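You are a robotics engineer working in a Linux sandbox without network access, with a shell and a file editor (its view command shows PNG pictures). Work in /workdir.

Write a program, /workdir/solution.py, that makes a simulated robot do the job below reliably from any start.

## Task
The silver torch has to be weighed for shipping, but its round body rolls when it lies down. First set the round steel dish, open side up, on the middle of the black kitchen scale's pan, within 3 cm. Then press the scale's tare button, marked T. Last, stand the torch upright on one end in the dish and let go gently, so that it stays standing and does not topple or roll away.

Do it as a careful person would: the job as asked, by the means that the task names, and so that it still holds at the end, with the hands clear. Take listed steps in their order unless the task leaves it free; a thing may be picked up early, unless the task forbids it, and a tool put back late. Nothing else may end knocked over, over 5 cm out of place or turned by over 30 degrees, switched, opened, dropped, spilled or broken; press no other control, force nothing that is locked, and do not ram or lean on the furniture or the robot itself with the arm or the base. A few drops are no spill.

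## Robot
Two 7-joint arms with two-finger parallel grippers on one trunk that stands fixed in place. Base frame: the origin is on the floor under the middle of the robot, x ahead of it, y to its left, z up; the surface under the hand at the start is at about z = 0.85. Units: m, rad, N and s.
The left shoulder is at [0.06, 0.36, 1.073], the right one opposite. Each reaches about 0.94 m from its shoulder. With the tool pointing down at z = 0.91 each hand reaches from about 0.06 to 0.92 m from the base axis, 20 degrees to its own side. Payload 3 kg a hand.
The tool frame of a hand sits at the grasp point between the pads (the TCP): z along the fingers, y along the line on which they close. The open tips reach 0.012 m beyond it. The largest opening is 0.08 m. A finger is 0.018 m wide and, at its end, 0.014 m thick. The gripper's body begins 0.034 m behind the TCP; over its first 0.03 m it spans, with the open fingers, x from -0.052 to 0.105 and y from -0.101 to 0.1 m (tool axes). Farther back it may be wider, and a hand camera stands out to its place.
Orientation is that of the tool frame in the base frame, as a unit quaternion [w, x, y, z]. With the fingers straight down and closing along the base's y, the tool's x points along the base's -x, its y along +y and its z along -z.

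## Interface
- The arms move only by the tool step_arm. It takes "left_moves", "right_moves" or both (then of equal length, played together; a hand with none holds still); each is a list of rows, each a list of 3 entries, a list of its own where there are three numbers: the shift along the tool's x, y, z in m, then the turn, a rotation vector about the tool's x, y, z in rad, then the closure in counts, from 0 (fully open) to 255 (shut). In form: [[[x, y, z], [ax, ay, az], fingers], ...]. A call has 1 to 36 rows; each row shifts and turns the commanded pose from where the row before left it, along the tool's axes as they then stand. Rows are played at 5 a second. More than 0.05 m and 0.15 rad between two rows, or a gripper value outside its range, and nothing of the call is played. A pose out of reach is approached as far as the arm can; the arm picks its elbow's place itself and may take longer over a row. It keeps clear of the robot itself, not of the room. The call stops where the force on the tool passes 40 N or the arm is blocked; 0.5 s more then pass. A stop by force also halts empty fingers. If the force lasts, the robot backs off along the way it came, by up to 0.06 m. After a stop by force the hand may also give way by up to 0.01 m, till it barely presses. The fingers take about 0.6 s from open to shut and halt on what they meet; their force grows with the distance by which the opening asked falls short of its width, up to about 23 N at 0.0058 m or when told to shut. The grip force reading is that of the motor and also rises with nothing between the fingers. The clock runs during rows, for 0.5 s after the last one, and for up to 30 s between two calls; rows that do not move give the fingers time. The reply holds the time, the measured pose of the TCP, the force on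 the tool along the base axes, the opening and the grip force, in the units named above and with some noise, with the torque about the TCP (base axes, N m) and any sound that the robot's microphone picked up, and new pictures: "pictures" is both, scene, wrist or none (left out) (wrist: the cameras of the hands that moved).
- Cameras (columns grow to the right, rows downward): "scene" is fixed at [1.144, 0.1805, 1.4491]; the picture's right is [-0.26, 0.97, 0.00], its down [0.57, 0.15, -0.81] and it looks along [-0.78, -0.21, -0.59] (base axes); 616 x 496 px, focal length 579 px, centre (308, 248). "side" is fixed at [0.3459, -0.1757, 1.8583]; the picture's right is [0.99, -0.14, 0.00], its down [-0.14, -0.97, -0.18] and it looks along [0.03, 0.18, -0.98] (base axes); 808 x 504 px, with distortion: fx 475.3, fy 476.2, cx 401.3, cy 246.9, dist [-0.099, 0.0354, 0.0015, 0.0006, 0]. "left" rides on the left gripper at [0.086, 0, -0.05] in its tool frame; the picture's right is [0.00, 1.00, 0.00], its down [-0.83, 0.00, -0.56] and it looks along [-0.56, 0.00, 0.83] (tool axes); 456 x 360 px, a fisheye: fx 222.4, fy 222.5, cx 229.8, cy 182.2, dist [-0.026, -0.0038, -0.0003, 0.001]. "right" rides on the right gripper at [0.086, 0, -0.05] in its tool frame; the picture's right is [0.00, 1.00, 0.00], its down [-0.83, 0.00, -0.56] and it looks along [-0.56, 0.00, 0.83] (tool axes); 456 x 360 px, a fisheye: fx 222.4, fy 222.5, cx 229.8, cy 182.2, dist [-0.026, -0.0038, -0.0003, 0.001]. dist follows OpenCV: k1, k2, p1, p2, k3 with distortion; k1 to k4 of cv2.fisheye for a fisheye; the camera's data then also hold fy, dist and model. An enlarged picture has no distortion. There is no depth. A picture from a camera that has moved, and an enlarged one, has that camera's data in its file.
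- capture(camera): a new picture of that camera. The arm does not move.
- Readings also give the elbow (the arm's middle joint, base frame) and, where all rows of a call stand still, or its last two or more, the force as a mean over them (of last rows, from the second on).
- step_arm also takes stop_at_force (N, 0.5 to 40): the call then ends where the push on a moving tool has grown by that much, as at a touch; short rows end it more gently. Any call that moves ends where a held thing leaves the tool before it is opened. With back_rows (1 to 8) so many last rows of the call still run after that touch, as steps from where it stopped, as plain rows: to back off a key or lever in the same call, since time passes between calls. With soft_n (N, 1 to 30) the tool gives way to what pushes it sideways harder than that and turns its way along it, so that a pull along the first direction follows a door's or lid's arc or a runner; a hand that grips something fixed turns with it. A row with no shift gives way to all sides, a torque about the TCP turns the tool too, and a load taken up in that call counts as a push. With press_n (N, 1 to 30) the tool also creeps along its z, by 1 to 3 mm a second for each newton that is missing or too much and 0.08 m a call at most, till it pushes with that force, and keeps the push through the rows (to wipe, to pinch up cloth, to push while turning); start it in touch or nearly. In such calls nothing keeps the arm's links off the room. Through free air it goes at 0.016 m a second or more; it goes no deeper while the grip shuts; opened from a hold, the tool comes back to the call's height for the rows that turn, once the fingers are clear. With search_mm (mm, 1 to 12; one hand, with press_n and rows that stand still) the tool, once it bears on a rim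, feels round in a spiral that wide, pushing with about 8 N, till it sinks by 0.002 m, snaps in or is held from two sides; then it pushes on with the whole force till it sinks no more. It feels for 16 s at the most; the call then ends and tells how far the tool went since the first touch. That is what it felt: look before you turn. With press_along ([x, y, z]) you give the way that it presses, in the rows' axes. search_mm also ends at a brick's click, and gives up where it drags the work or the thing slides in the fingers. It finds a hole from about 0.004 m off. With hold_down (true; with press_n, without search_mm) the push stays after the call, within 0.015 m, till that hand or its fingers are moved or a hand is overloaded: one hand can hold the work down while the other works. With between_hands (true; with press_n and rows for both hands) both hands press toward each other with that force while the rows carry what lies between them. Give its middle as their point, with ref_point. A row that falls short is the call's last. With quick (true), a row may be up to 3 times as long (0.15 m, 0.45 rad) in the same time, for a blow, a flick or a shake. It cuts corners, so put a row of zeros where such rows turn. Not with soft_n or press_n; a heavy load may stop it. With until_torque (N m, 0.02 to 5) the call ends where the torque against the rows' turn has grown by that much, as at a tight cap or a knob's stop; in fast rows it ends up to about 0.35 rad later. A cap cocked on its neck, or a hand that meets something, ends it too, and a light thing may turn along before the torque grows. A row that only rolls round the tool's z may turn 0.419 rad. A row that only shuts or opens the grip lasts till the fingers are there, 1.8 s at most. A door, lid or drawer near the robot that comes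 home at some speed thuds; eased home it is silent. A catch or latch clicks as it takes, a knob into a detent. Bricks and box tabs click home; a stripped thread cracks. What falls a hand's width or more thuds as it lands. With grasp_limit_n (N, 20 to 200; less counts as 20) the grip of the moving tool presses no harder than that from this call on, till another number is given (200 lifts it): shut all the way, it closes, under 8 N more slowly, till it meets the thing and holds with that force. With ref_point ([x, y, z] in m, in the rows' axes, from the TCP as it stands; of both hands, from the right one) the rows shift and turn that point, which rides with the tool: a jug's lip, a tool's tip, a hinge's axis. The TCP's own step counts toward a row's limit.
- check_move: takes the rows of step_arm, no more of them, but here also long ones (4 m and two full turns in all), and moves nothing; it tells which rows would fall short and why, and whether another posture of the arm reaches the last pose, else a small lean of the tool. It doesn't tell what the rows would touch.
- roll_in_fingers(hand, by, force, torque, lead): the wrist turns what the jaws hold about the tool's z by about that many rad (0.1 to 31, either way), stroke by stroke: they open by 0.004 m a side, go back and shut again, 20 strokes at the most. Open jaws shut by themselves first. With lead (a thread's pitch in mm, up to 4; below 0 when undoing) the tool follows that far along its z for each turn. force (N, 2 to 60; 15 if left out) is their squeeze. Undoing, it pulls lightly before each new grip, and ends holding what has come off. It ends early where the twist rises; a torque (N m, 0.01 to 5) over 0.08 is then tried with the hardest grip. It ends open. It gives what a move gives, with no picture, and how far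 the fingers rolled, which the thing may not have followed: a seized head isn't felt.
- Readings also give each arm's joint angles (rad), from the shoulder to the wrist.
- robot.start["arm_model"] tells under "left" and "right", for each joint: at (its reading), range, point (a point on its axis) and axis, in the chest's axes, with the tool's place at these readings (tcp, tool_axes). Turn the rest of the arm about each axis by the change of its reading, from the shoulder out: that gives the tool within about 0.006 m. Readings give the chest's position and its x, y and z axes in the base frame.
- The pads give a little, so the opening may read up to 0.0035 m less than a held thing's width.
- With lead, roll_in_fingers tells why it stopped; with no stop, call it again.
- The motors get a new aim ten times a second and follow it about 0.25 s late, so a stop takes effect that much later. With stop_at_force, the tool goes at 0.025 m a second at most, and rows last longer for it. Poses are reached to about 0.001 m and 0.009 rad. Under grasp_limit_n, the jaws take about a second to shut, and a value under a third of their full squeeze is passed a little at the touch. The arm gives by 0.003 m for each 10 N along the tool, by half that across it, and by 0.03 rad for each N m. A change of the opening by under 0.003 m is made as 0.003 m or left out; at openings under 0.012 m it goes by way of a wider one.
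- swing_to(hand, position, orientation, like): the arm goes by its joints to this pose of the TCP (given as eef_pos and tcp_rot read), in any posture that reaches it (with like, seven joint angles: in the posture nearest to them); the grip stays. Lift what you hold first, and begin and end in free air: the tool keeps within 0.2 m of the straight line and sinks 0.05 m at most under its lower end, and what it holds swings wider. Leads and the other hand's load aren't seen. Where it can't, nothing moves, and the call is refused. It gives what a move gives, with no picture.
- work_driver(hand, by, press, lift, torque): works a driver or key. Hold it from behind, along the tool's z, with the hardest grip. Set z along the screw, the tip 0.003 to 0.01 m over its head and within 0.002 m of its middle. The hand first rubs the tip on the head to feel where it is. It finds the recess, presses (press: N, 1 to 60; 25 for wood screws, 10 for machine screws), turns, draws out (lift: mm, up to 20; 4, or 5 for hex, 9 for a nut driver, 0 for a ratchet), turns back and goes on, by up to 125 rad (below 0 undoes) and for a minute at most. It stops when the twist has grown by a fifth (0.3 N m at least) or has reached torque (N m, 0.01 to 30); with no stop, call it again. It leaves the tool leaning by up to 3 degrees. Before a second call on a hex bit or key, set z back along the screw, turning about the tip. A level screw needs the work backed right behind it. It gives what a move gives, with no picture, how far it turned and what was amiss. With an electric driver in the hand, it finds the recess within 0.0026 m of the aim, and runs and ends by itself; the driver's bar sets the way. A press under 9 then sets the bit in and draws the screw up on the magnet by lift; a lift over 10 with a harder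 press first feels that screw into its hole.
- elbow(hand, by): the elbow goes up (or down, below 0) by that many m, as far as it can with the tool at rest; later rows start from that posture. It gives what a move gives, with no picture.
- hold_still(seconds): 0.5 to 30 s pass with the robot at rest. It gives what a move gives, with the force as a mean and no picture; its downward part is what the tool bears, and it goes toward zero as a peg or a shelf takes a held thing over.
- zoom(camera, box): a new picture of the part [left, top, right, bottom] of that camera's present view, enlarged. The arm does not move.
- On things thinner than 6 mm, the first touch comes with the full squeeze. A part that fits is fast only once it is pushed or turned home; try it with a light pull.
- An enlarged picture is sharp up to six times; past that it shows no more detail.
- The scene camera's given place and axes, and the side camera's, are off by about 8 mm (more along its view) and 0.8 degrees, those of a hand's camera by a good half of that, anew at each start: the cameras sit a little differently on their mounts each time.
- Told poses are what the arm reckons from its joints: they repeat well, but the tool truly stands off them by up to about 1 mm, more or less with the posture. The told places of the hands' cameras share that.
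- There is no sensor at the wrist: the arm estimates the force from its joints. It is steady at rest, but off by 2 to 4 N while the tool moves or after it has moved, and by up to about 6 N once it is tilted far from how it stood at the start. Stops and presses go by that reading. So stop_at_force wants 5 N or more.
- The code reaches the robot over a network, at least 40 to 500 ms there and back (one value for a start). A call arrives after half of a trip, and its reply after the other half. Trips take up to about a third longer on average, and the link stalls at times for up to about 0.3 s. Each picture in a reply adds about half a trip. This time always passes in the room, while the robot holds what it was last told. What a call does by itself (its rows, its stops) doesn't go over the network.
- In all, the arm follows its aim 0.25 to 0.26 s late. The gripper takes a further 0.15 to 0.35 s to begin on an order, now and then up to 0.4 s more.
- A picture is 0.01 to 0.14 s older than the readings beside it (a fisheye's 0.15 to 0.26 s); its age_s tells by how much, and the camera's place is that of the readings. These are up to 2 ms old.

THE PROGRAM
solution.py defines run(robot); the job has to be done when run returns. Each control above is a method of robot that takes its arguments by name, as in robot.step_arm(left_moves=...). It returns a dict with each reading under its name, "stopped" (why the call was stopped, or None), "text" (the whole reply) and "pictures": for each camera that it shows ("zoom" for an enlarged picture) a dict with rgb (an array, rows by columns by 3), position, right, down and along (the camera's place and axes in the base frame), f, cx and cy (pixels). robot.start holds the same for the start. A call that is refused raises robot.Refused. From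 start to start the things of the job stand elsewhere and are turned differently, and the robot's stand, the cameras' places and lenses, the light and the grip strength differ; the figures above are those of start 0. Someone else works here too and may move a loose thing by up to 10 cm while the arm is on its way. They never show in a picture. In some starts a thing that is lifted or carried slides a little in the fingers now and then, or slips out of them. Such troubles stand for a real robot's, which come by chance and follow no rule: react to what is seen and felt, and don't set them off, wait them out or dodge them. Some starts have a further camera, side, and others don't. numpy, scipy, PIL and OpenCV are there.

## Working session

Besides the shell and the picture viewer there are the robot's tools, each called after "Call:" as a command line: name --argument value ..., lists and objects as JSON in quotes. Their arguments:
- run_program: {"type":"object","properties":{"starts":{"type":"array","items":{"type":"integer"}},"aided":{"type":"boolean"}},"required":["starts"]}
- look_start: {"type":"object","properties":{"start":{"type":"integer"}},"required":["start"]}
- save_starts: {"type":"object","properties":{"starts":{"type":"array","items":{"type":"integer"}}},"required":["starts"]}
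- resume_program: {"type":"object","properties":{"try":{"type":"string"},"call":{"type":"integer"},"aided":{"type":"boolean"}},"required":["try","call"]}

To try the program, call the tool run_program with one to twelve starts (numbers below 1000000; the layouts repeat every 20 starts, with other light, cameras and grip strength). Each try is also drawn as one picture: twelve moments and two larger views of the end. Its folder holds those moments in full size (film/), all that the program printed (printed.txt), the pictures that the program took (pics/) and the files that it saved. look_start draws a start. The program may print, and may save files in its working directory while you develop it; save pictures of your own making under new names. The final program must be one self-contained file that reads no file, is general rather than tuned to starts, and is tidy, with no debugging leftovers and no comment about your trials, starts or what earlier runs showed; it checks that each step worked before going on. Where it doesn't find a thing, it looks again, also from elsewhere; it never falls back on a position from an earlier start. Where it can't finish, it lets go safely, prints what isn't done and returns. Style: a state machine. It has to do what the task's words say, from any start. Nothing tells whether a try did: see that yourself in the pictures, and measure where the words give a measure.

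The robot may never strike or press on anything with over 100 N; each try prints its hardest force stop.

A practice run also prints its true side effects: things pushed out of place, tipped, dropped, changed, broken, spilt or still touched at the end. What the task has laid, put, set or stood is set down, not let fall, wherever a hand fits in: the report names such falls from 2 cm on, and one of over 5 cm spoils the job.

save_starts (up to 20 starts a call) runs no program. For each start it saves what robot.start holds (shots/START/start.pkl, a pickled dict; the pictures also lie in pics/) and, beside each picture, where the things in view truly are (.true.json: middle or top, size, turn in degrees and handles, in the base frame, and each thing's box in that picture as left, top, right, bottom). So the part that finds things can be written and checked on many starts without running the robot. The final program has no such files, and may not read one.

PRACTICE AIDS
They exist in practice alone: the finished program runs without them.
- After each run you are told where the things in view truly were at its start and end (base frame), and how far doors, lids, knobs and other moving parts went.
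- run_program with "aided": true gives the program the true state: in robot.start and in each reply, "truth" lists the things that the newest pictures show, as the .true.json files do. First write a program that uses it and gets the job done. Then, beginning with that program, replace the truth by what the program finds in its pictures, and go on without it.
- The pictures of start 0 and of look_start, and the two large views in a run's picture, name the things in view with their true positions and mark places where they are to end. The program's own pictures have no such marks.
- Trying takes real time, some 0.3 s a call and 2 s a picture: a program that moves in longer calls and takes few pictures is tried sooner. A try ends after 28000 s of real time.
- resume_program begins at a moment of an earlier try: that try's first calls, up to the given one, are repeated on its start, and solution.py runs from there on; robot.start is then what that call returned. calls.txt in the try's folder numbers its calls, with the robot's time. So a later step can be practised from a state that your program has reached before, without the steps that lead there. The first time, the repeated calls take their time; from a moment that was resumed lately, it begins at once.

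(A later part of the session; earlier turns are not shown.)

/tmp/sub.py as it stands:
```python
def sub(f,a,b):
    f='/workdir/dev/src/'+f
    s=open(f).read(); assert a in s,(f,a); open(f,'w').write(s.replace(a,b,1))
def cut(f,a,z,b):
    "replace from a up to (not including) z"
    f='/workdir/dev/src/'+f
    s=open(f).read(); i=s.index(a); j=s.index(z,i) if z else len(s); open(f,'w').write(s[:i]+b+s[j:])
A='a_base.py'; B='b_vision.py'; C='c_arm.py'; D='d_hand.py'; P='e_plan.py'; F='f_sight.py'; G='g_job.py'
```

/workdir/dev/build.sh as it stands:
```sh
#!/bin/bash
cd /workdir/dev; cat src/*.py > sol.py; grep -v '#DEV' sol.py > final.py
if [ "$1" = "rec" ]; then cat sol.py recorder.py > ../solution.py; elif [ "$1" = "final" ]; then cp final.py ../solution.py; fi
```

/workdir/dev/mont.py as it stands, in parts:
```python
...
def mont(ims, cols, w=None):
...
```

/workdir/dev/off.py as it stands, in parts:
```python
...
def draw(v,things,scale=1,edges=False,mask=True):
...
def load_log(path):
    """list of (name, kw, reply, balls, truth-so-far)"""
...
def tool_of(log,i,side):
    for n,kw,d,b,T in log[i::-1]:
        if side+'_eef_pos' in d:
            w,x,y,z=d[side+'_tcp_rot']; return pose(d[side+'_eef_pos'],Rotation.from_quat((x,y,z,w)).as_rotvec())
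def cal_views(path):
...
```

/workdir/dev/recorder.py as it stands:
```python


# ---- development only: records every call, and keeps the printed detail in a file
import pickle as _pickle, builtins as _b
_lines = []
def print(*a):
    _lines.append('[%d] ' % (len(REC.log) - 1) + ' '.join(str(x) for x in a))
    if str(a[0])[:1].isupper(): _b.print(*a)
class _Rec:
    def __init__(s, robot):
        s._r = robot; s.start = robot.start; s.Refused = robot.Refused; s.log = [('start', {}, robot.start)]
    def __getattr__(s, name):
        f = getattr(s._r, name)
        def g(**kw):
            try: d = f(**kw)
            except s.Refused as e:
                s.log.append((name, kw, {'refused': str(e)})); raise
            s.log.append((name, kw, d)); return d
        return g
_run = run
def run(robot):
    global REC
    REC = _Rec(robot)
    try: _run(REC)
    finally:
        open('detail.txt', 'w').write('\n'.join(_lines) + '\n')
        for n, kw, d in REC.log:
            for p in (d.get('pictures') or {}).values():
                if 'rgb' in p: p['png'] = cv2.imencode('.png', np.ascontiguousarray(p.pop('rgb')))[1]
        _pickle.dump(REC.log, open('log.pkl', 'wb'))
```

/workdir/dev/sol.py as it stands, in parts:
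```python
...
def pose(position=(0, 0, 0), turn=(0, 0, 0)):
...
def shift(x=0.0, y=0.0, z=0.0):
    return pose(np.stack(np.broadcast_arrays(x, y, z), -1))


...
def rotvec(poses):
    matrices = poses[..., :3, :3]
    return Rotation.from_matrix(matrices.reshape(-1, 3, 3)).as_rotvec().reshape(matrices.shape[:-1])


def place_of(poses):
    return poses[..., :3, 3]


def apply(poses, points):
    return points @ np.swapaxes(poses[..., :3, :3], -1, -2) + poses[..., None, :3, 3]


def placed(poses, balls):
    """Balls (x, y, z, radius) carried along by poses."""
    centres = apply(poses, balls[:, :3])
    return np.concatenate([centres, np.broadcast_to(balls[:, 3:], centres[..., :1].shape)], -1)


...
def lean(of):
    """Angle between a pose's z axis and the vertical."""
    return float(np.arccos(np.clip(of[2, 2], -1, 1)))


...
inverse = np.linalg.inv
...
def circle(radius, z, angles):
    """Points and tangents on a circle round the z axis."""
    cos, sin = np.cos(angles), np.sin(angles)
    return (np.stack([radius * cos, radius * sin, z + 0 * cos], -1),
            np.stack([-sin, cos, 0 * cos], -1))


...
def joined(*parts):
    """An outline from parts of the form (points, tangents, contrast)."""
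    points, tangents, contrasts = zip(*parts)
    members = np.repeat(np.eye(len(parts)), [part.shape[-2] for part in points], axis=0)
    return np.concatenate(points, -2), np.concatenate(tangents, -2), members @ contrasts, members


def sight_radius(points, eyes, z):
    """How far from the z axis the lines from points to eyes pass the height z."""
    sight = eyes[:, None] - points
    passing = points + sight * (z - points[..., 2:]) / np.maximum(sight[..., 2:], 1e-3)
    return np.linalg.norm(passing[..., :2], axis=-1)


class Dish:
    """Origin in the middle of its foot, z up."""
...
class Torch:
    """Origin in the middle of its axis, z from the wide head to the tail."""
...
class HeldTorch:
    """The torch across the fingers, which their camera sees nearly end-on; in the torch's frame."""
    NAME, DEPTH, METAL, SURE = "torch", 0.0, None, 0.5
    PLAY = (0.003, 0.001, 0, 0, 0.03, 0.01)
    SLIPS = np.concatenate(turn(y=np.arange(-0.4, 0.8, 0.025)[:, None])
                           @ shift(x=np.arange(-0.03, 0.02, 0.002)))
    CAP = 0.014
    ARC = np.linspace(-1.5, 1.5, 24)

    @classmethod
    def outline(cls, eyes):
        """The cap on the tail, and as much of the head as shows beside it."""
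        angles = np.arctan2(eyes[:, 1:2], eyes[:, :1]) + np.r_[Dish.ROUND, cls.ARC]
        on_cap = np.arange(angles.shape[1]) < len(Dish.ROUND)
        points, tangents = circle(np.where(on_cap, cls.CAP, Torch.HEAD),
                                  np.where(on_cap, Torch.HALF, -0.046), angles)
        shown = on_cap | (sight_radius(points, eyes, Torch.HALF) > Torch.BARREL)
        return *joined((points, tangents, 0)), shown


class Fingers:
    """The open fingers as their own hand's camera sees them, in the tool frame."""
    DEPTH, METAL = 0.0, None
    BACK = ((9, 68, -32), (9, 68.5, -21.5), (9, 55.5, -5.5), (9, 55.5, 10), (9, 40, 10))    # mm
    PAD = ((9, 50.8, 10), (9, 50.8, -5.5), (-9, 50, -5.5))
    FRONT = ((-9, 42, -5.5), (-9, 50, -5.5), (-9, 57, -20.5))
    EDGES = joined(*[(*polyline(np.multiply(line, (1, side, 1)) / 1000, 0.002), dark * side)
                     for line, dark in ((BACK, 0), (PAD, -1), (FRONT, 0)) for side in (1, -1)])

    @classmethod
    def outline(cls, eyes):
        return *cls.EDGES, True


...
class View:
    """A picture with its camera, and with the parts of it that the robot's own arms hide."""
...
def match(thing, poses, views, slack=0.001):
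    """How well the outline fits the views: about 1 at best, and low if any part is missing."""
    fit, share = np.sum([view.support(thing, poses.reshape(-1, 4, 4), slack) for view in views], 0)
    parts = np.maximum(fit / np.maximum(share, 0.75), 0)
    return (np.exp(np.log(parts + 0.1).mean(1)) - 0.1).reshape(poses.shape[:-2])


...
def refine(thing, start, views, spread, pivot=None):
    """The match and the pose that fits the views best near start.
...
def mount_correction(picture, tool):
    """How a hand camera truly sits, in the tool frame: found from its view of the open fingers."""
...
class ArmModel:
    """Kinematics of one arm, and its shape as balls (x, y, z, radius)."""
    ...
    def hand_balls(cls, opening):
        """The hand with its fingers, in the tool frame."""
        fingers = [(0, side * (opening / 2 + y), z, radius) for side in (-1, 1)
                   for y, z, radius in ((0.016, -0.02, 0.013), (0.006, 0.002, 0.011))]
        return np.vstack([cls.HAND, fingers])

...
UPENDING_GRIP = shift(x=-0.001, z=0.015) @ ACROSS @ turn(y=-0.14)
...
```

```bash
cd /workdir; ls runs/019_start584 runs/019_start584/film; ls runs/019_start584/pics | tr '\n' ' ' | cut -c1-1500; echo; sed -n 68,100p runs/019_start584/calls.txt | cut -c1-220
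```

```text
runs/019_start584:
calls.txt
film
film.png
pics
printed.txt
solution.py

runs/019_start584/film:
00_0s.png
01_15s.png
02_37s.png
03_61s.png
04_74s.png
05_94s.png
06_115s.png
07_144s.png
08_181s.png
09_217s.png
10_261s.png
11_288s.png
000_left.json 000_left.png 000_right.json 000_right.png 000_scene.json 000_scene.png 000_side.json 000_side.png 005_left.json 005_left.png 006_right.json 006_right.png 007_scene.json 007_scene.png 008_zoom.json 008_zoom.png 010_zoom.json 010_zoom.png 011_zoom.json 011_zoom.png 018_left.json 018_left.png 022_left.json 022_left.png 027_left.json 027_left.png 030_left.json 030_left.png 033_left.json 033_left.png 042_left.json 042_left.png 043_right.json 043_right.png 044_scene.json 044_scene.png 045_zoom.json 045_zoom.png 046_zoom.json 046_zoom.png 047_zoom.json 047_zoom.png 054_left.json 054_left.png 057_left.json 057_left.png 068_left.json 068_left.png 069_right.json 069_right.png 070_scene.json 070_scene.png 071_zoom.json 071_zoom.png 072_zoom.json 072_zoom.png 073_zoom.json 073_zoom.png 074_zoom.json 074_zoom.png 080_right.json 080_right.png 084_right.json 084_right.png 089_right.json 089_right.png 091_right.json 091_right.png 093_right.json 093_right.png 096_right.json 096_right.png 100_right.json 100_right.png 103_right.json 103_right.png 107_right.json 107_right.png 110_right.json 110_right.png 114_right.json 114_right.png 127_left.json 127_left.png 128_right.json 128_right.png 130_scene.json 130_scene.png 131_zoom.json 131_zoom.png 132_zoom.json 132_zoom.png 133_zoom.json 133_zoom.png 134_zoom.json 134_zoom.png 140_right.json 140_right.png 143_right.json 143_right.png 148_right.json 148_right.png 150_right.json 150_right.png 153_right.json 153_right.png 155_right.json 15

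68 126.9 s step_arm
69 128.3 s step_arm
70 136.1 s step_arm
71 136.4 s capture
72 140.1 s step_arm
73 140.4 s capture
74 142.1 s step_arm
75 142.4 s capture
76 143.8 s step_arm
77 144.1 s capture
78 152.4 s step_arm
79 154.4 s step_arm
80 154.8 s capture
81 156.7 s step_arm
82 157.9 s step_arm
83 158.3 s capture
84 166.6 s step_arm
85 168.7 s step_arm
86 169.1 s capture
87 171.0 s step_arm
88 172.2 s step_arm
89 172.6 s capture
90 180.9 s step_arm
91 183.4 s step_arm
92 183.8 s capture
93 192.1 s step_arm
94 200.2 s step_arm
95 201.6 s step_arm
96 205.5 s step_arm
97 207.1 s step_arm
98 208.7 s step_arm
99 210.7 s step_arm
100 212.4 s swing_to
```

View /workdir/runs/019_start584/film.png

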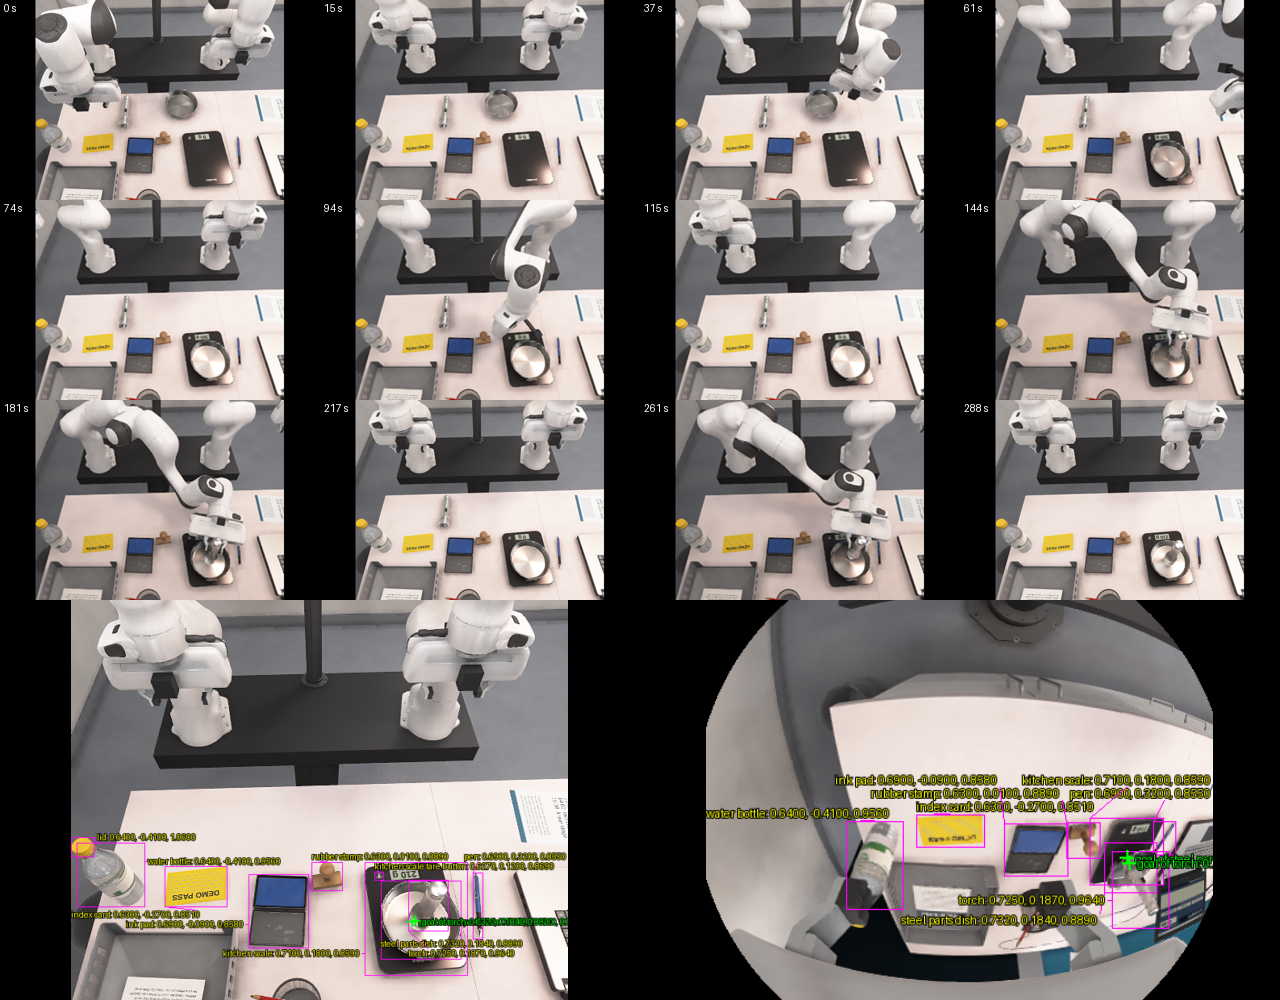

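```bash
cd /workdir/dev; cp ../solution.py /tmp/final_019.py; cp -r src /tmp/src_bak_019; ./build.sh rec
```

```text
(no output)
```

Call:
run_program --starts '[584]' --aided true

```text
start 584: the program ran to its end; ended at 161 s after 87 calls; force stops 0; side effects: none; picture: runs/020_start584/film.png
truly, at the start (base frame, m): steel parts dish middle [0.457, 0.1, 0.871], turned -131.0 degrees; kitchen scale pan top [0.728, 0.181, 0.868], turned -87.0 degrees; kitchen scale tare button middle [0.627, 0.12, 0.869], slid to -0.0 (shut 0.0, open 0.002); torch middle [0.483, -0.161, 0.872], turned -2.0 degrees; parts dish top [0.457, 0.1, 0.864], turned -131.0 degrees; lid middle [0.64, -0.41, 1.06], turned -70.0 degrees; water bottle middle [0.64, -0.41, 0.956], turned -70.0 degrees; index card middle [0.63, -0.27, 0.851], turned -85.0 degrees; ink pad middle [0.69, -0.09, 0.858], turned -94.0 degrees; rubber stamp middle [0.63, 0.01, 0.889], turned -82.0 degrees; pencil middle [0.873, -0.067, 0.927], turned -90.0 degrees; pen middle [0.69, 0.32, 0.855], turned -10.0 degrees; pencil middle [0.887, -0.067, 0.927], turned -90.0 degrees; kitchen scale middle [0.71, 0.18, 0.859], turned -87.0 degrees; pen pot middle [0.88, -0.05, 0.899], turned -90.0 degrees; leaflet tray middle [0.9, -0.3, 0.882], turned -92.0 degrees
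truly, at the end (base frame, m): steel parts dish middle [0.731, 0.185, 0.889], turned -93.0 degrees; kitchen scale pan top [0.728, 0.181, 0.868], turned -87.0 degrees; kitchen scale tare button middle [0.627, 0.12, 0.869], slid to -0.0 (shut 0.0, open 0.002); torch middle [0.722, 0.19, 0.964], turned -10.0 degrees; parts dish top [0.731, 0.185, 0.882], turned -93.0 degrees; lid middle [0.64, -0.41, 1.06], turned -70.0 degrees; water bottle middle [0.64, -0.41, 0.956], turned -70.0 degrees; index card middle [0.63, -0.27, 0.851], turned -85.0 degrees; pen middle [0.69, 0.32, 0.855], turned -10.0 degrees; kitchen scale middle [0.71, 0.18, 0.859], turned -87.0 degrees; rubber stamp middle [0.63, 0.01, 0.889], turned -82.0 degrees; ink pad middle [0.69, -0.09, 0.858], turned -94.0 degrees
truly, parts that move: kitchen scale tare button slides from 0 (shut) to 2 (open) mm: -0 at the start, -0 to 1.5 on the way, -0 at the end; grey laptop right key slides from 0 (shut) to 2 (open) mm: -0 at the start, -0 to -0 on the way, -0 at the end; grey laptop down key slides from 0 (shut) to 2 (open) mm: -0 at the start, -0 to -0 on the way, -0 at the end; grey laptop end key slides from 0 (shut) to 2 (open) mm: -0 at the start, -0 to -0 on the way, -0 at the end; grey laptop up key slides from 0 (shut) to 2 (open) mm: -0 at the start, -0 to -0 on the way, -0 at the end; grey laptop pgdn key slides from 0 (shut) to 2 (open) mm: -0 at the start, -0 to -0 on the way, -0 at the end; right cupboard left door turns from 0 (shut) to 100 (open) degrees: 0 at the start, 0 to 0 on the way, 0 at the end; grey laptop pgup key slides from 0 (shut) to 2 (open) mm: -0 at the start, -0 to -0 on the way, -0 at the end
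Done: the dish is on the pan, the scale is tared and the torch stands in the dish.
```

```bash
cd /workdir; cp /tmp/final_019.py solution.py; grep "held\|touch\|Setback\|plan" runs/020_start584/detail.txt | cut -c1-170
```

```text
[9] plan [np.float64(45.1), np.float64(45.4)] [ 0.1 -0.5  0.1  2.4  0.4  1.2  0.2] [-0.002  0.066  0.031] [(0.55, 0.28, 0.94, 22), (0.73, 0.18, 0.94, 41), (0.73, 0.18, 0.
[21] held 0.75 0.3 [-0.0002 -0.0542  0.0522] [-0.03  0.01  0.01]
[23] held 0.73 0.7 [-0.0006 -0.0564  0.0546] [0.   0.01 0.03]
[25] held 0.75 0.7 [-0.0007 -0.0558  0.053 ] [0.   0.01 0.05]
[25] touch -0.0002 0.004
[37] plan [np.float64(4.7), np.float64(5.4)] [ 0.2  0.2  0.2  1.6 -0.   1.3 -2. ] [-0.104 -0.056  0.033] []
[59] plan [np.float64(24.7), np.float64(24.5)] [ 0.3 -0.5  0.2  2.4  0.   1.1  0.5] [-0.001  0.     0.015] [(0.49, 0.25, 0.91, -19), (0.49, 0.25, 1.01, -19), (0.73, 0.19,
[71] held 0.9 0.7 [-0.0148 -0.0023  0.0035] [-0.    0.03 -0.  ]
[73] held 0.88 0.83 [-0.0134 -0.0014  0.0036] [ 0.  0. -0.]
[75] held 0.88 0.87 [-0.0148 -0.002   0.0032] [ 0.   -0.02 -0.01]
[75] touch 0.0021 0.005
```

```bash
cd /workdir; cat runs/019_start584/pics/089_right.json | head -c 700; echo; cat > /tmp/o584.py <<'E'
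import sys,json; sys.path.insert(0,'/workdir/dev')
from off import *
R='/workdir/runs/019_start584/pics/'
st=pickle.load(open('/workdir/shots/4/start.pkl','rb'))
def campose(p):
    M=np.eye(4); M[:3,:3]=np.array([p['right'],p['down'],p['along']]).T; M[:3,3]=p['position']; return M
w,x,y,z=st['right_tcp_rot']; H0=pose(st['right_eef_pos'],Rotation.from_quat((x,y,z,w)).as_rotvec())
mount=inverse(H0)@campose(st['pictures']['right'])
def load(n):
    p=json.load(open(R+n+'_right.json')); p['rgb']=cv2.imread(R+n+'_right.png')[:,:,::-1].copy()
    p.setdefault('f',p.get('fx')); return p,campose(p)@inverse(mount)
p,H=load('069'); C=mount_correction(p,H)[1]
grip=UPENDING_GRIP; ims=[]
for n in '089 091 093 096 100 103 107 110 114'.split():
    p,H=load(n); v=View(p,placed(H,ArmModel.hand_balls(0.028)),H@C@inverse(H)); shape=HeldTorch
    tools=H@shape.SLIPS; tool=tools[match(shape,tools@inverse(grip),[v],0.0015).argmax()]
    s,seen=refine(shape,tool@inverse(grip),[v],shape.PLAY,tool); un=match(shape,H@inverse(grip),[v])
    if s>max(shape.SURE,un+0.1): grip=inverse(seen)@H
    P=H@inverse(grip)
    print(n,round(s,2),round(float(un),2),'tool',place_of(H),'torch',place_of(P),round(lean(P),3),'seen',place_of(seen),round(lean(seen),3))
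    ims.append(draw(v,[(shape,P)],1,mask=False).copy())
cv2.imwrite('/tmp/x.png',mont([ims[i] for i in (0,2,3,4,5,8)],3))
E
python /tmp/o584.py
```

```text
{"position": [0.4503, 0.2555, 1.1214], "right": [-0.29, -0.957, -0.0019], "down": [-0.6445, 0.1968, -0.7388], "along": [0.7075, -0.213, -0.6739], "f": 222.4, "cx": 229.8, "cy": 182.2, "fy": 222.5, "dist": [-0.026, -0.0038, -0.0003, 0.001], "model": "fisheye", "age_s": 0.219}
089 0.93 0.91 tool [0.486 0.244 1.03 ] torch [0.487 0.243 1.015] 0.0 seen [0.487 0.241 1.014] 0.03
091 0.79 0.77 tool [0.727 0.189 1.009] torch [0.732 0.189 0.995] 0.292 seen [0.732 0.187 0.993] 0.271
093 0.86 0.88 tool [0.724 0.184 1.041] torch [0.726 0.184 1.026] 0.097 seen [0.726 0.182 1.026] 0.132
096 0.84 0.92 tool [0.723 0.185 1.041] torch [0.725 0.186 1.026] 0.072 seen [0.725 0.182 1.028] 0.097
100 0.95 0.92 tool [0.725 0.184 0.982] torch [0.727 0.184 0.967] 0.072 seen [0.726 0.181 0.966] 0.051
103 0.83 0.92 tool [0.723 0.185 1.041] torch [0.725 0.186 1.026] 0.066 seen [0.725 0.184 1.027] 0.099
107 0.93 0.92 tool [0.724 0.184 0.982] torch [0.726 0.184 0.967] 0.065 seen [0.725 0.181 0.967] 0.053
110 0.91 0.92 tool [0.723 0.184 1.042] torch [0.725 0.185 1.027] 0.066 seen [0.725 0.183 1.026] 0.066
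114 0.94 0.92 tool [0.72  0.185 0.982] torch [0.722 0.185 0.967] 0.064 seen [0.722 0.186 0.967] 0.072
```

View /tmp/x.png

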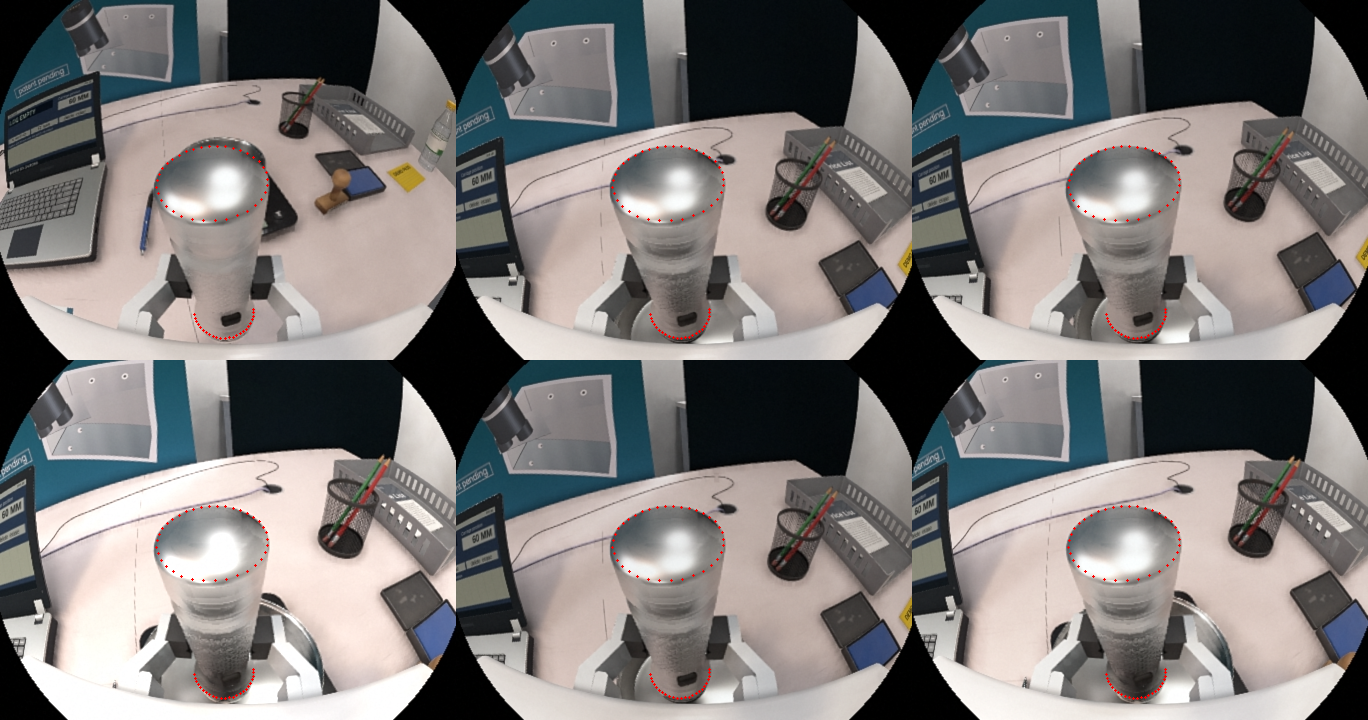

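```bash
cd /workdir; cat > /tmp/o584b.py <<'E'
exec(open('/tmp/o584.py').read().split("p,H=load('069')")[0])
for m in '000 006 043 069 080'.split():
    p,H=load(m); sc,C=mount_correction(p,H); print('mount',m,round(sc,3),place_of(C)*1000,rotvec(C))
    for wd in (0.027,):
        grip=UPENDING_GRIP
        for n in '089 091 093'.split():
            p,H=load(n); v=View(p,placed(H,ArmModel.hand_balls(wd)),H@C@inverse(H)); shape=HeldTorch
            tools=H@shape.SLIPS; ms=match(shape,tools@inverse(grip),[v],0.0015); tool=tools[ms.argmax()]
            s,seen=refine(shape,tool@inverse(grip),[v],shape.PLAY,tool); un=match(shape,H@inverse(grip),[v])
            if s>max(shape.SURE,un+0.1): grip=inverse(seen)@H
            print('  ',n,round(s,2),round(float(un),2),place_of(inverse(H)@seen),rotvec(inverse(H)@seen@UPENDING_GRIP))
E
python /tmp/o584b.py
```

```text
mount 000 0.766 [11.455  5.967 -5.137] [0.005 0.    0.   ]
   089 0.83 0.87 [-0.016  0.001  0.003] [-0.    -0.003 -0.025]
   091 0.76 0.75 [-0.017  0.002  0.003] [ 0.    -0.015 -0.03 ]
   093 0.91 0.86 [-0.015  0.002  0.003] [-0.     0.017 -0.026]
mount 006 0.771 [11.119  5.893 -4.784] [ 0.002  0.    -0.   ]
   089 0.95 0.91 [ 0.004 -0.003  0.005] [ 0.012 -0.282 -0.072]
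   091 0.78 0.77 [-0.017  0.001  0.003] [ 0.    -0.016 -0.031]
   093 0.77 0.88 [-0.016  0.002  0.003] [-0.     0.004 -0.03 ]
mount 043 0.763 [11.12   5.866 -4.767] [ 0.003 -0.    -0.   ]
   089 0.95 0.91 [ 0.004 -0.002  0.005] [ 0.01  -0.284 -0.064]
   091 0.79 0.77 [-0.017  0.001  0.003] [ 0.    -0.017 -0.031]
   093 0.9 0.88 [-0.015  0.002  0.003] [-0.     0.02  -0.026]
mount 069 0.764 [10.938  5.887 -4.636] [ 0.003 -0.     0.   ]
   089 0.95 0.91 [ 0.004 -0.003  0.005] [ 0.014 -0.279 -0.086]
   091 0.79 0.77 [-0.016  0.002  0.003] [ 0.    -0.015 -0.037]
   093 0.9 0.88 [-0.015  0.002  0.003] [-0.     0.023 -0.029]
mount 080 0.703 [11.221  5.867 -4.93 ] [0.008 0.    0.   ]
   089 0.95 0.91 [ 0.004 -0.002  0.005] [ 0.012 -0.281 -0.074]
   091 0.78 0.77 [-0.017  0.001  0.003] [ 0.    -0.021 -0.032]
   093 0.91 0.88 [-0.015  0.002  0.003] [-0.     0.023 -0.03 ]
```

```bash
cd /workdir; cat > /tmp/o584c.py <<'E'
exec(open('/tmp/o584.py').read().split("p,H=load('069')")[0])
p,H=load('006'); sc,C=mount_correction(p,H); grip=UPENDING_GRIP
p,H=load('089'); v=View(p,placed(H,ArmModel.hand_balls(0.027)),H@C@inverse(H)); shape=HeldTorch
tools=H@shape.SLIPS; ms=match(shape,tools@inverse(grip),[v],0.0015); tool=tools[ms.argmax()]
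s,seen=refine(shape,tool@inverse(grip),[v],shape.PLAY,tool)
print(place_of(inverse(H)@tool),rotvec(inverse(H)@tool), apply(inverse(H)@seen,np.array([[0,0,0.082]])), apply(inverse(grip),np.array([[0,0,0.082]])), apply(inverse(H),v.eye[None]))
M=ms.reshape(48,25); print(M.max(1).round(2)); print(M.argmax(1))
cv2.imwrite('/tmp/x.png',np.hstack([draw(v,[(shape,P)],2,mask=True)[200:,200:660] for P in (H@inverse(grip),seen)]))
E
python /tmp/o584c.py
```

```text
[0.017 0.    0.006] [ 0.    -0.325 -0.   ] [[ 0.085 -0.009  0.017]] [[ 0.066 -0.    -0.008]] [[ 0.097  0.005 -0.055]]Traceback (most recent call last):
  File "/tmp/o584c.py", line 7, in <module>
    M=ms.reshape(48,25); print(M.max(1).round(2)); print(M.argmax(1))
ValueError: cannot reshape array of size 1225 into shape (48,25)
```

View /tmp/x.png

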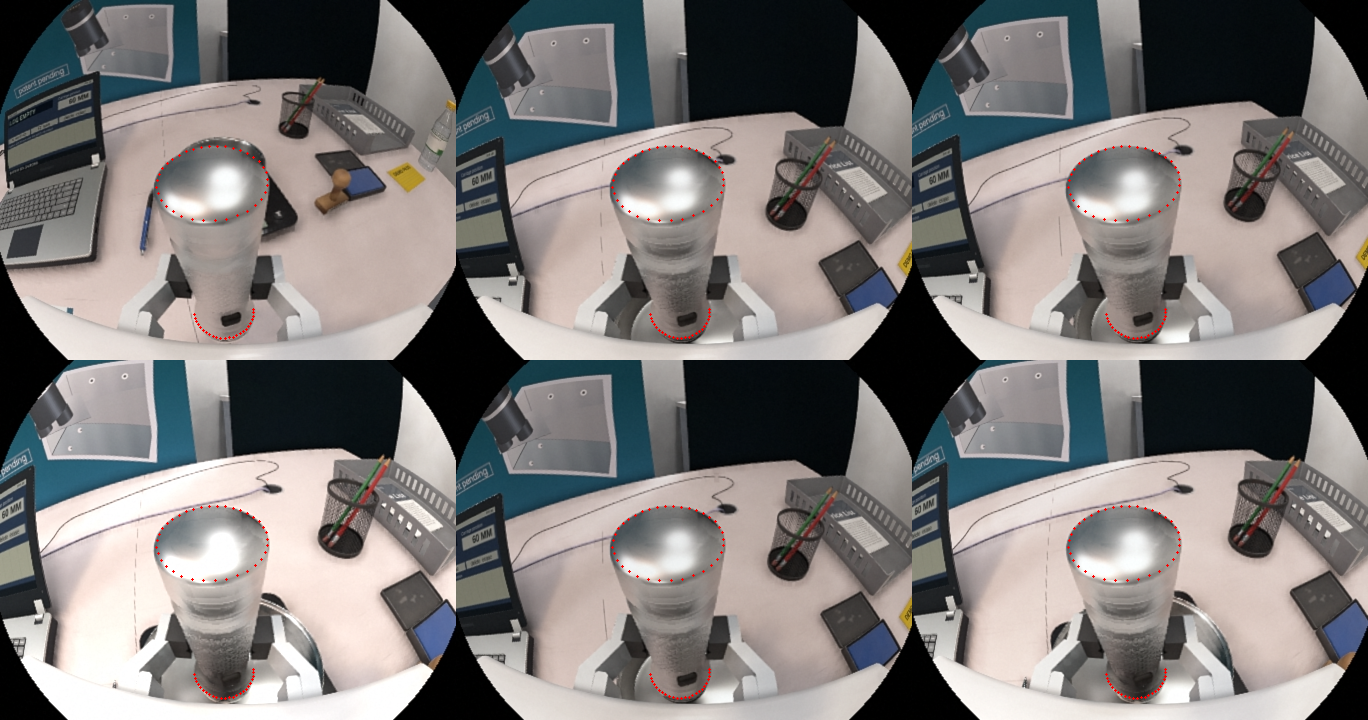

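```bash
cd /workdir; sed -i 's/reshape(48,25)/reshape(49,25)/' /tmp/o584c.py; python /tmp/o584c.py
```

```text
[0.017 0.    0.006] [ 0.    -0.325 -0.   ] [[ 0.085 -0.009  0.017]] [[ 0.066 -0.    -0.008]] [[ 0.097  0.005 -0.055]]
[0.75 0.81 0.85 0.93 0.88 0.87 0.84 0.83 0.81 0.79 0.76 0.73 0.71 0.78 0.86 0.9  0.91 0.92 0.87 0.76 0.64 0.59 0.55 0.47 0.38 0.34 0.29 0.26 0.32 0.33 0.43
 0.35 0.31 0.27 0.23 0.16 0.14 0.13 0.14 0.15 0.15 0.16 0.15 0.17 0.19 0.21 0.22 0.22 0.22]
[24 24 24 24 24 24 24 24 24 24 24 24 13 14 14 14 15 15 16 17 16 17 17 18 19 19 24 21 23 23 24 24 14 13  8 11  4  0  0  0  0  0  0 23 21 19 17 16 14]
```

View /tmp/x.png

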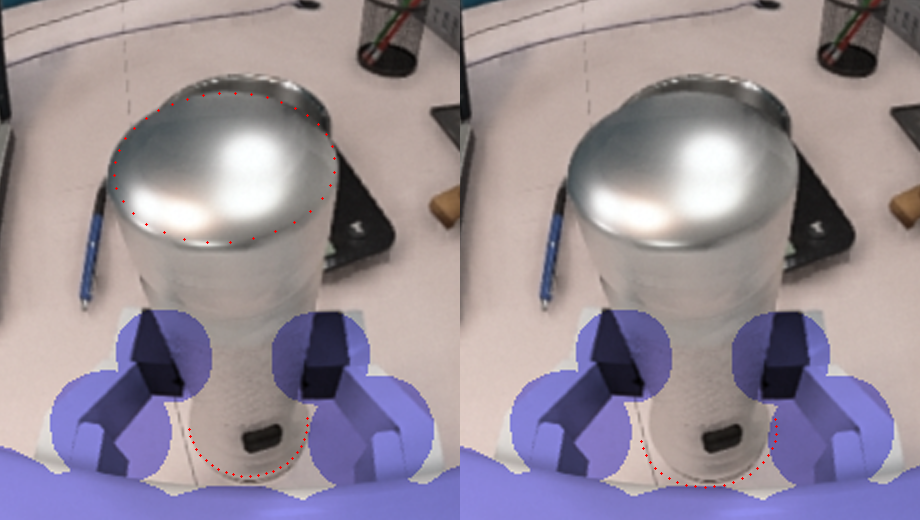

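```bash
cd /workdir; cat > /tmp/ht.py <<'E'
import sys; sys.path.insert(0,'/workdir/dev')
from off import *
import glob,os,re,json
from multiprocessing import Pool
if not os.path.exists('/tmp/HT.pkl'):
    out=[]
    for r in sorted(glob.glob('/workdir/runs/01[0-8]*'))+glob.glob('/workdir/runs/020*'):
        log=load_log(r)
        for i,k,v,T in cal_views(r):
            if k not in('left','right') or i==0 or 'torch' not in T: continue
            w=[d[k+'_width'] for n,kw,d,b,_ in log[:i+1] if k+'_width' in d][-1]
            H=tool_of(log,i,k)
            if not 0.022<w<0.036 or abs(H[2,2])>0.7: continue
            cam=dict(v.camera); cam['png']=cv2.imencode('.png',cam.pop('rgb'))[1]
            out.append((r[-11:-8]+r[-2:],i,cam,v.eye,v.axes,v.free_range.astype(np.float16),H,T['torch']))
    exec(open('/tmp/o584.py').read().split("p,H=load('069')")[0].split('import *')[1])
    p,H=load('006'); C=mount_correction(p,H)[1]
    for n in '089 091 093 096 100 103 107 110 114'.split():
        p,H=load(n); v=View(p,placed(H,ArmModel.hand_balls(0.027)),H@C@inverse(H)); cam=dict(p); cam['png']=cv2.imencode('.png',cam.pop('rgb'))[1]
        P=H@inverse(UPENDING_GRIP); out.append(('584',int(n),cam,v.eye,v.axes,v.free_range.astype(np.float16),H,dict(centre=place_of(P),tilt=92.3-np.degrees(lean(P)))))
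    pickle.dump(out,open('/tmp/HT.pkl','wb'))
def make(split):
    class S(HeldTorch):
        SIDES=np.linspace(0.035,0.078,10)
        @classmethod
        def outline(cls,eyes):
            pts,tg,c,m,shown=HeldTorch.outline(eyes)
            facing=np.arctan2(eyes[:,1:2],eyes[:,:1]); graze=np.arccos(np.minimum(Torch.BARREL/np.hypot(eyes[:,1:2],eyes[:,:1]),1))
            sides=[circle(Torch.BARREL,cls.SIDES,facing+s*graze+0*cls.SIDES)[0] for s in(1,-1)]
            sides=np.concatenate(sides,1); up=np.broadcast_to([0,0,1.],sides.shape)
            sh=np.concatenate([shown,np.ones(sides.shape[:2],bool)],1)
            if split: return *joined((pts,tg,0),(sides,up,0)),sh
            return *joined((np.concatenate([pts,sides],1),np.concatenate([tg,up],1),0)),sh
    return S
V=[HeldTorch,make(0),make(1)]
def job(e):
    n,i,cam,eye,axes,free,H,t=e
    cam=dict(cam); cam['rgb']=cv2.imdecode(cam.pop('png'),1)
    v=View(cam,np.zeros((0,4))); v.eye,v.axes,v.free_range=eye,axes,free.astype(np.float32)
    grip=UPENDING_GRIP; row=[]
    for shape in V:
        tools=H@shape.SLIPS; P=tools@inverse(grip); ms=match(shape,P,[v],0.0015); tool=tools[ms.argmax()]
        s,seen=refine(shape,tool@inverse(grip),[v],shape.PLAY,tool)
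        far=np.linalg.norm(place_of(P@shift(z=0.082))-place_of(seen@shift(z=0.082)),axis=1)>0.012
        row+=[s,ms.max()-ms[far].max(),1000*np.linalg.norm(place_of(seen)-t['centre']),abs(np.degrees(lean(seen))-abs(t['tilt']-92.3))]
    return n,i,row,apply(inverse(H),np.array([t['centre']]))[0]
if __name__=='__main__':
    cv2.setNumThreads(0)
    res=[job(e) for e in pickle.load(open('/tmp/HT.pkl','rb'))]
    for n,i,row,loc in res:
        if min(row[::4])<0.5 or min(row[1::4])<0.1 or max(row[2::4])>6 or max(row[3::4])>4: print(n,i,np.round(row,2),loc)
    R=np.array([r[2] for r in res]); print(len(R)); print(np.percentile(R,[0,5,50,95,100],axis=0).round(2)); print(np.percentile([r[3] for r in res],[0,5,50,95,100],axis=0))
E
time python /tmp/ht.py
```

```text
Traceback (most recent call last):
  File "/tmp/ht.py", line 8, in <module>
    log=load_log(r)
  File "/workdir/dev/off.py", line 26, in load_log
    log=pickle.load(open(path+'/log.pkl','rb')); start=log[0][2]; st={}; T={}; out=[]
                    ~~~~^^^^^^^^^^^^^^^^^^^^^^
FileNotFoundError: [Errno 2] No such file or directory: '/workdir/runs/013_start56/log.pkl'

real	0m36.511s
user	0m40.163s
sys	0m0.957s
```

```bash
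cd /workdir; sed -i "s/01\[0-8\]/01[0124-8]/" /tmp/ht.py; time python /tmp/ht.py
```

```text
01048 91 [0.79 0.05 5.73 0.67 0.76 0.08 5.09 0.63 0.73 0.15 5.33 0.56] [-0.018 -0.001  0.006]
01048 93 [0.8  0.02 6.24 0.25 0.72 0.08 5.66 0.42 0.64 0.07 5.12 0.5 ] [-0.018 -0.001  0.006]
01050 68 [0.94 0.1  2.72 2.38 0.87 0.22 2.8  2.79 0.72 0.16 3.01 3.66] [-0.017  0.001  0.005]
01050 70 [0.77 0.04 4.67 3.73 0.76 0.12 2.64 0.68 0.76 0.12 2.9  1.23] [-0.017  0.001  0.005]
01050 72 [0.81 0.02 3.3  0.35 0.73 0.09 3.37 1.12 0.69 0.08 3.74 2.22] [-0.017  0.001  0.005]
01153 69 [0.68 0.06 3.76 3.95 0.73 0.16 3.74 3.94 0.77 0.12 3.87 3.94] [-0.024 -0.     0.02 ]
01153 71 [0.78 0.13 5.43 5.52 0.78 0.12 4.83 3.95 0.82 0.11 4.58 3.94] [-0.024 -0.     0.021]
01153 73 [0.73 0.08 5.31 5.36 0.72 0.12 4.09 3.86 0.76 0.12 4.14 3.81] [-0.024 -0.001  0.021]
01153 76 [0.72 0.11 4.28 4.83 0.77 0.15 3.82 3.89 0.8  0.13 3.63 3.85] [-0.024 -0.     0.02 ]
01153 78 [0.79 0.11 5.   5.44 0.75 0.14 5.07 3.69 0.8  0.14 5.67 3.61] [-0.024 -0.001  0.021]
01153 183 [0.76 0.25 8.6  0.   0.79 0.2  8.67 0.08 0.83 0.19 8.48 0.35] [-0.027  0.     0.011]
01153 185 [0.79 0.26 8.43 0.92 0.81 0.18 8.83 0.21 0.81 0.18 8.9  0.01] [-0.027  0.001  0.011]
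01153 187 [0.94 0.22 7.47 0.08 0.91 0.22 7.52 0.1  0.87 0.16 8.02 0.88] [-0.027  0.001  0.01 ]
01154 89 [0.84 0.05 1.5  0.54 0.83 0.17 1.56 0.83 0.83 0.11 1.34 0.15] [-0.018  0.001  0.001]
01155 122 [0.71 0.13 7.29 2.28 0.76 0.22 7.47 3.34 0.8  0.19 7.76 4.07] [-0.016  0.    -0.002]
01155 124 [0.76 0.14 6.92 0.51 0.78 0.13 7.39 2.26 0.8  0.1  7.64 3.  ] [-0.015  0.001 -0.002]
01155 126 [0.68 0.13 7.34 1.71 0.72 0.11 6.79 1.22 0.73 0.09 7.09 2.51] [-0.015  0.    -0.002]
01159 66 [0.95 0.08 1.9  0.37 0.93 0.15 2.   0.25 0.9  0.2  1.75 0.41] [-0.016 -0.     0.002]
01159 68 [0.93 0.09 3.87 0.59 0.9  0.16 2.58 0.13 0.87 0.12 2.31 0.35] [-0.016 -0.     0.002]
01159 99 [0.81 0.14 2.84 0.02 0.74 0.13 2.58 0.41 0.69 0.01 2.05 0.09] [-0.015  0.001  0.001]
01466 93 [0.89 0.07 4.64 0.9  0.88 0.22 4.47 0.72 0.87 0.19 4.85 1.3 ] [-0.017  0.     0.   ]
01544 141 [0.88 0.03 3.61 0.11 0.88 0.2  3.98 0.38 0.89 0.17 4.24 0.82] [-0.017  0.001  0.   ]
01660 75 [ 0.88  0.01 17.44 16.74  0.76  0.13  2.91  0.5   0.77  0.13  3.07  0.46] [-0.018  0.     0.   ]
01660 77 [0.88 0.07 2.58 0.83 0.81 0.13 2.57 1.96 0.81 0.08 3.19 2.15] [-0.018  0.001  0.002]
01660 79 [0.87 0.09 2.54 0.31 0.87 0.15 3.04 0.83 0.85 0.09 3.08 0.93] [-0.018  0.001  0.001]
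01660 81 [ 0.77  0.01 15.92 17.18  0.84  0.14  2.78  0.26  0.77  0.09  2.74  0.02] [-0.017  0.001  0.001]
01663 127 [0.93 0.22 2.81 0.01 0.92 0.13 3.27 1.05 0.92 0.1  3.22 1.35] [-0.016  0.     0.001]
01663 129 [0.87 0.12 3.14 0.61 0.88 0.1  2.89 0.44 0.87 0.07 2.99 0.95] [-0.016  0.     0.   ]
01664 88 [0.93 0.32 6.17 0.7  0.91 0.32 5.83 0.63 0.88 0.25 5.97 0.78] [-0.017  0.     0.001]
01664 90 [0.78 0.21 7.27 2.61 0.83 0.23 6.6  1.02 0.78 0.18 7.2  1.78] [-0.017  0.     0.001]
01670 97 [0.72 0.02 3.74 0.54 0.76 0.15 4.48 1.07 0.84 0.12 5.06 2.09] [-0.019  0.002  0.   ]
01670 99 [0.9  0.09 4.88 2.13 0.9  0.06 4.9  2.17 0.85 0.02 5.68 3.48] [-0.019  0.002  0.001]
01670 101 [0.86 0.16 3.7  0.72 0.87 0.12 4.56 1.14 0.87 0.07 4.81 2.03] [-0.019  0.001  0.001]
01670 103 [0.89 0.18 4.68 0.08 0.9  0.15 5.11 0.41 0.89 0.09 5.84 1.04] [-0.019  0.     0.   ]
01670 105 [0.87 0.11 4.68 0.04 0.86 0.16 4.37 0.38 0.84 0.1  4.39 0.54] [-0.019  0.001  0.   ]
01771 74 [ 0.81  0.   14.92 15.55  0.76  0.17  3.71  1.09  0.79  0.21  3.25  0.16] [-0.018  0.001  0.   ]
01771 76 [ 0.79  0.06 13.73 23.43  0.77  0.1   5.47  0.03  0.78  0.16  5.43  0.59] [-0.019 -0.     0.   ]
01772 143 [ 0.92  0.12  4.88  1.75  0.89  0.02  4.96  1.77  0.65  0.02 18.27 21.  ] [-0.018 -0.     0.007]
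01775 92 [0.83 0.09 2.48 0.03 0.82 0.08 2.39 0.27 0.81 0.03 2.19 0.09] [-0.018  0.     0.001]
01775 94 [0.9  0.19 4.1  1.82 0.88 0.14 3.9  1.59 0.84 0.04 4.32 2.23] [-0.018  0.001  0.002]
01775 96 [ 0.82  0.19  1.68  0.09  0.82  0.07  2.11  0.06  0.59  0.03 16.35 30.31] [-0.018  0.     0.002]
01778 73 [ 0.65  0.02 17.46 12.82  0.8   0.08  1.68  1.64  0.82  0.07  1.7   1.44] [-0.018  0.001  0.001]
01778 75 [0.9  0.19 2.33 0.41 0.91 0.13 2.95 0.12 0.9  0.08 3.15 0.01] [-0.018  0.001  0.002]
01778 77 [0.9  0.16 2.58 0.37 0.9  0.13 2.53 0.32 0.88 0.09 2.56 0.24] [-0.018  0.001  0.001]
01779 142 [0.93 0.24 5.66 0.13 0.92 0.19 5.91 0.18 0.92 0.14 6.37 0.39] [-0.019 -0.003  0.003]
01779 144 [0.94 0.14 6.23 0.13 0.92 0.2  6.41 0.16 0.91 0.16 6.15 0.03] [-0.02  -0.003  0.002]
01873 76 [0.85 0.03 3.19 0.34 0.85 0.2  3.77 0.24 0.87 0.16 3.77 0.22] [-0.017  0.001  0.   ]
20_84 71 [0.9  0.02 5.42 1.15 0.89 0.05 5.44 1.01 0.86 0.06 6.23 1.75] [-0.017  0.001 -0.001]
20_84 75 [ 0.87  0.05 20.61 17.    0.85  0.03  3.83  0.39  0.81  0.02  3.85  0.64] [-0.016  0.     0.001]
584 89 [ 0.95  0.01 19.34 16.7   0.89  0.25  1.62  1.04  0.81  0.24  1.13  0.53] [-0.015  0.     0.003]
149
[[ 0.65  0.    0.89  0.    0.72  0.02  0.17  0.01  0.59  0.01  0.25  0.01]
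 [ 0.75  0.02  1.68  0.02  0.75  0.08  1.6   0.06  0.73  0.06  1.41  0.04]
 [ 0.89  0.18  3.77  0.54  0.87  0.22  3.62  0.52  0.84  0.17  3.66  0.6 ]
 [ 0.95  0.3   8.54  5.49  0.93  0.3   6.23  2.23  0.91  0.25  7.16  3.64]
 [ 0.97  0.34 20.61 23.43  0.94  0.33  8.83  3.95  0.92  0.29 18.27 30.31]]
[[-0.03  -0.004 -0.002]
 [-0.027 -0.002 -0.   ]
 [-0.018  0.     0.001]
 [-0.015  0.001  0.009]
 [-0.013  0.002  0.021]]
real	2m16.352s
user	2m24.734s
sys	0m2.249s
```

```bash
cd /workdir; cat > /tmp/e44.py <<'E'
from sub import *
cut(A,'''                           @ shift(x=np.arange(-0.03, 0.02, 0.002)))''','class Fingers','''                           @ shift(x=np.arange(-0.03, 0.009, 0.002)))
    CAP = 0.014
    ARC = np.linspace(-1.5, 1.5, 24)
    STATIONS, SIDES = np.repeat(np.linspace(0.035, 0.078, 10), 2), np.tile((1, -1), 10)

    @classmethod
    def outline(cls, eyes):
        """The cap on the tail, the barrel's sides, and as much of the head as shows beside them."""
        facing = np.arctan2(eyes[:, 1:2], eyes[:, :1])
        graze = np.arccos(np.minimum(Torch.BARREL / np.hypot(eyes[:, 1:2], eyes[:, :1]), 1))
        barrel = circle(Torch.BARREL, cls.STATIONS, facing + cls.SIDES * graze)[0]
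        points, tangents = np.concatenate([circle(cls.CAP, Torch.HALF, facing + Dish.ROUND),
                                           (barrel, np.broadcast_to((0, 0, 1), barrel.shape)),
                                           circle(Torch.HEAD, -0.046, facing + cls.ARC)], 2)
        shown = (points[..., 2] > 0) | (sight_radius(points, eyes, Torch.HALF) > Torch.BARREL)
        return *joined((points, tangents, 0)), shown


''')
E
cd /tmp && python /tmp/e44.py; cd /workdir/dev; ./build.sh; sed -i 's/^V=.*/V=[HeldTorch]/; s/max(row\[2::4\])>6/max(row[2::4])>7.5/' /tmp/ht.py; python /tmp/ht.py
```

```text
01048 91 [0.76 0.08 5.09 0.63] [-0.018 -0.001  0.006]
01048 93 [0.72 0.08 5.66 0.42] [-0.018 -0.001  0.006]
01050 72 [0.73 0.09 3.37 1.12] [-0.017  0.001  0.005]
01153 183 [0.78 0.19 8.95 0.05] [-0.027  0.     0.011]
01153 185 [0.81 0.2  8.83 0.21] [-0.027  0.001  0.011]
01153 187 [0.91 0.22 7.52 0.1 ] [-0.027  0.001  0.01 ]
01670 99 [0.9  0.06 4.9  2.17] [-0.019  0.002  0.001]
01771 76 [0.77 0.1  5.47 0.03] [-0.019 -0.     0.   ]
01775 92 [0.82 0.08 2.39 0.27] [-0.018  0.     0.001]
20_84 75 [0.85 0.09 3.83 0.39] [-0.016  0.     0.001]
149
[[0.72 0.06 0.17 0.01]
 [0.76 0.1  1.6  0.05]
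 [0.87 0.22 3.62 0.53]
 [0.93 0.3  6.08 2.23]
 [0.94 0.33 8.95 3.95]]
[[-0.03  -0.004 -0.002]
 [-0.027 -0.002 -0.   ]
 [-0.018  0.     0.001]
 [-0.015  0.001  0.009]
 [-0.013  0.002  0.021]]
```

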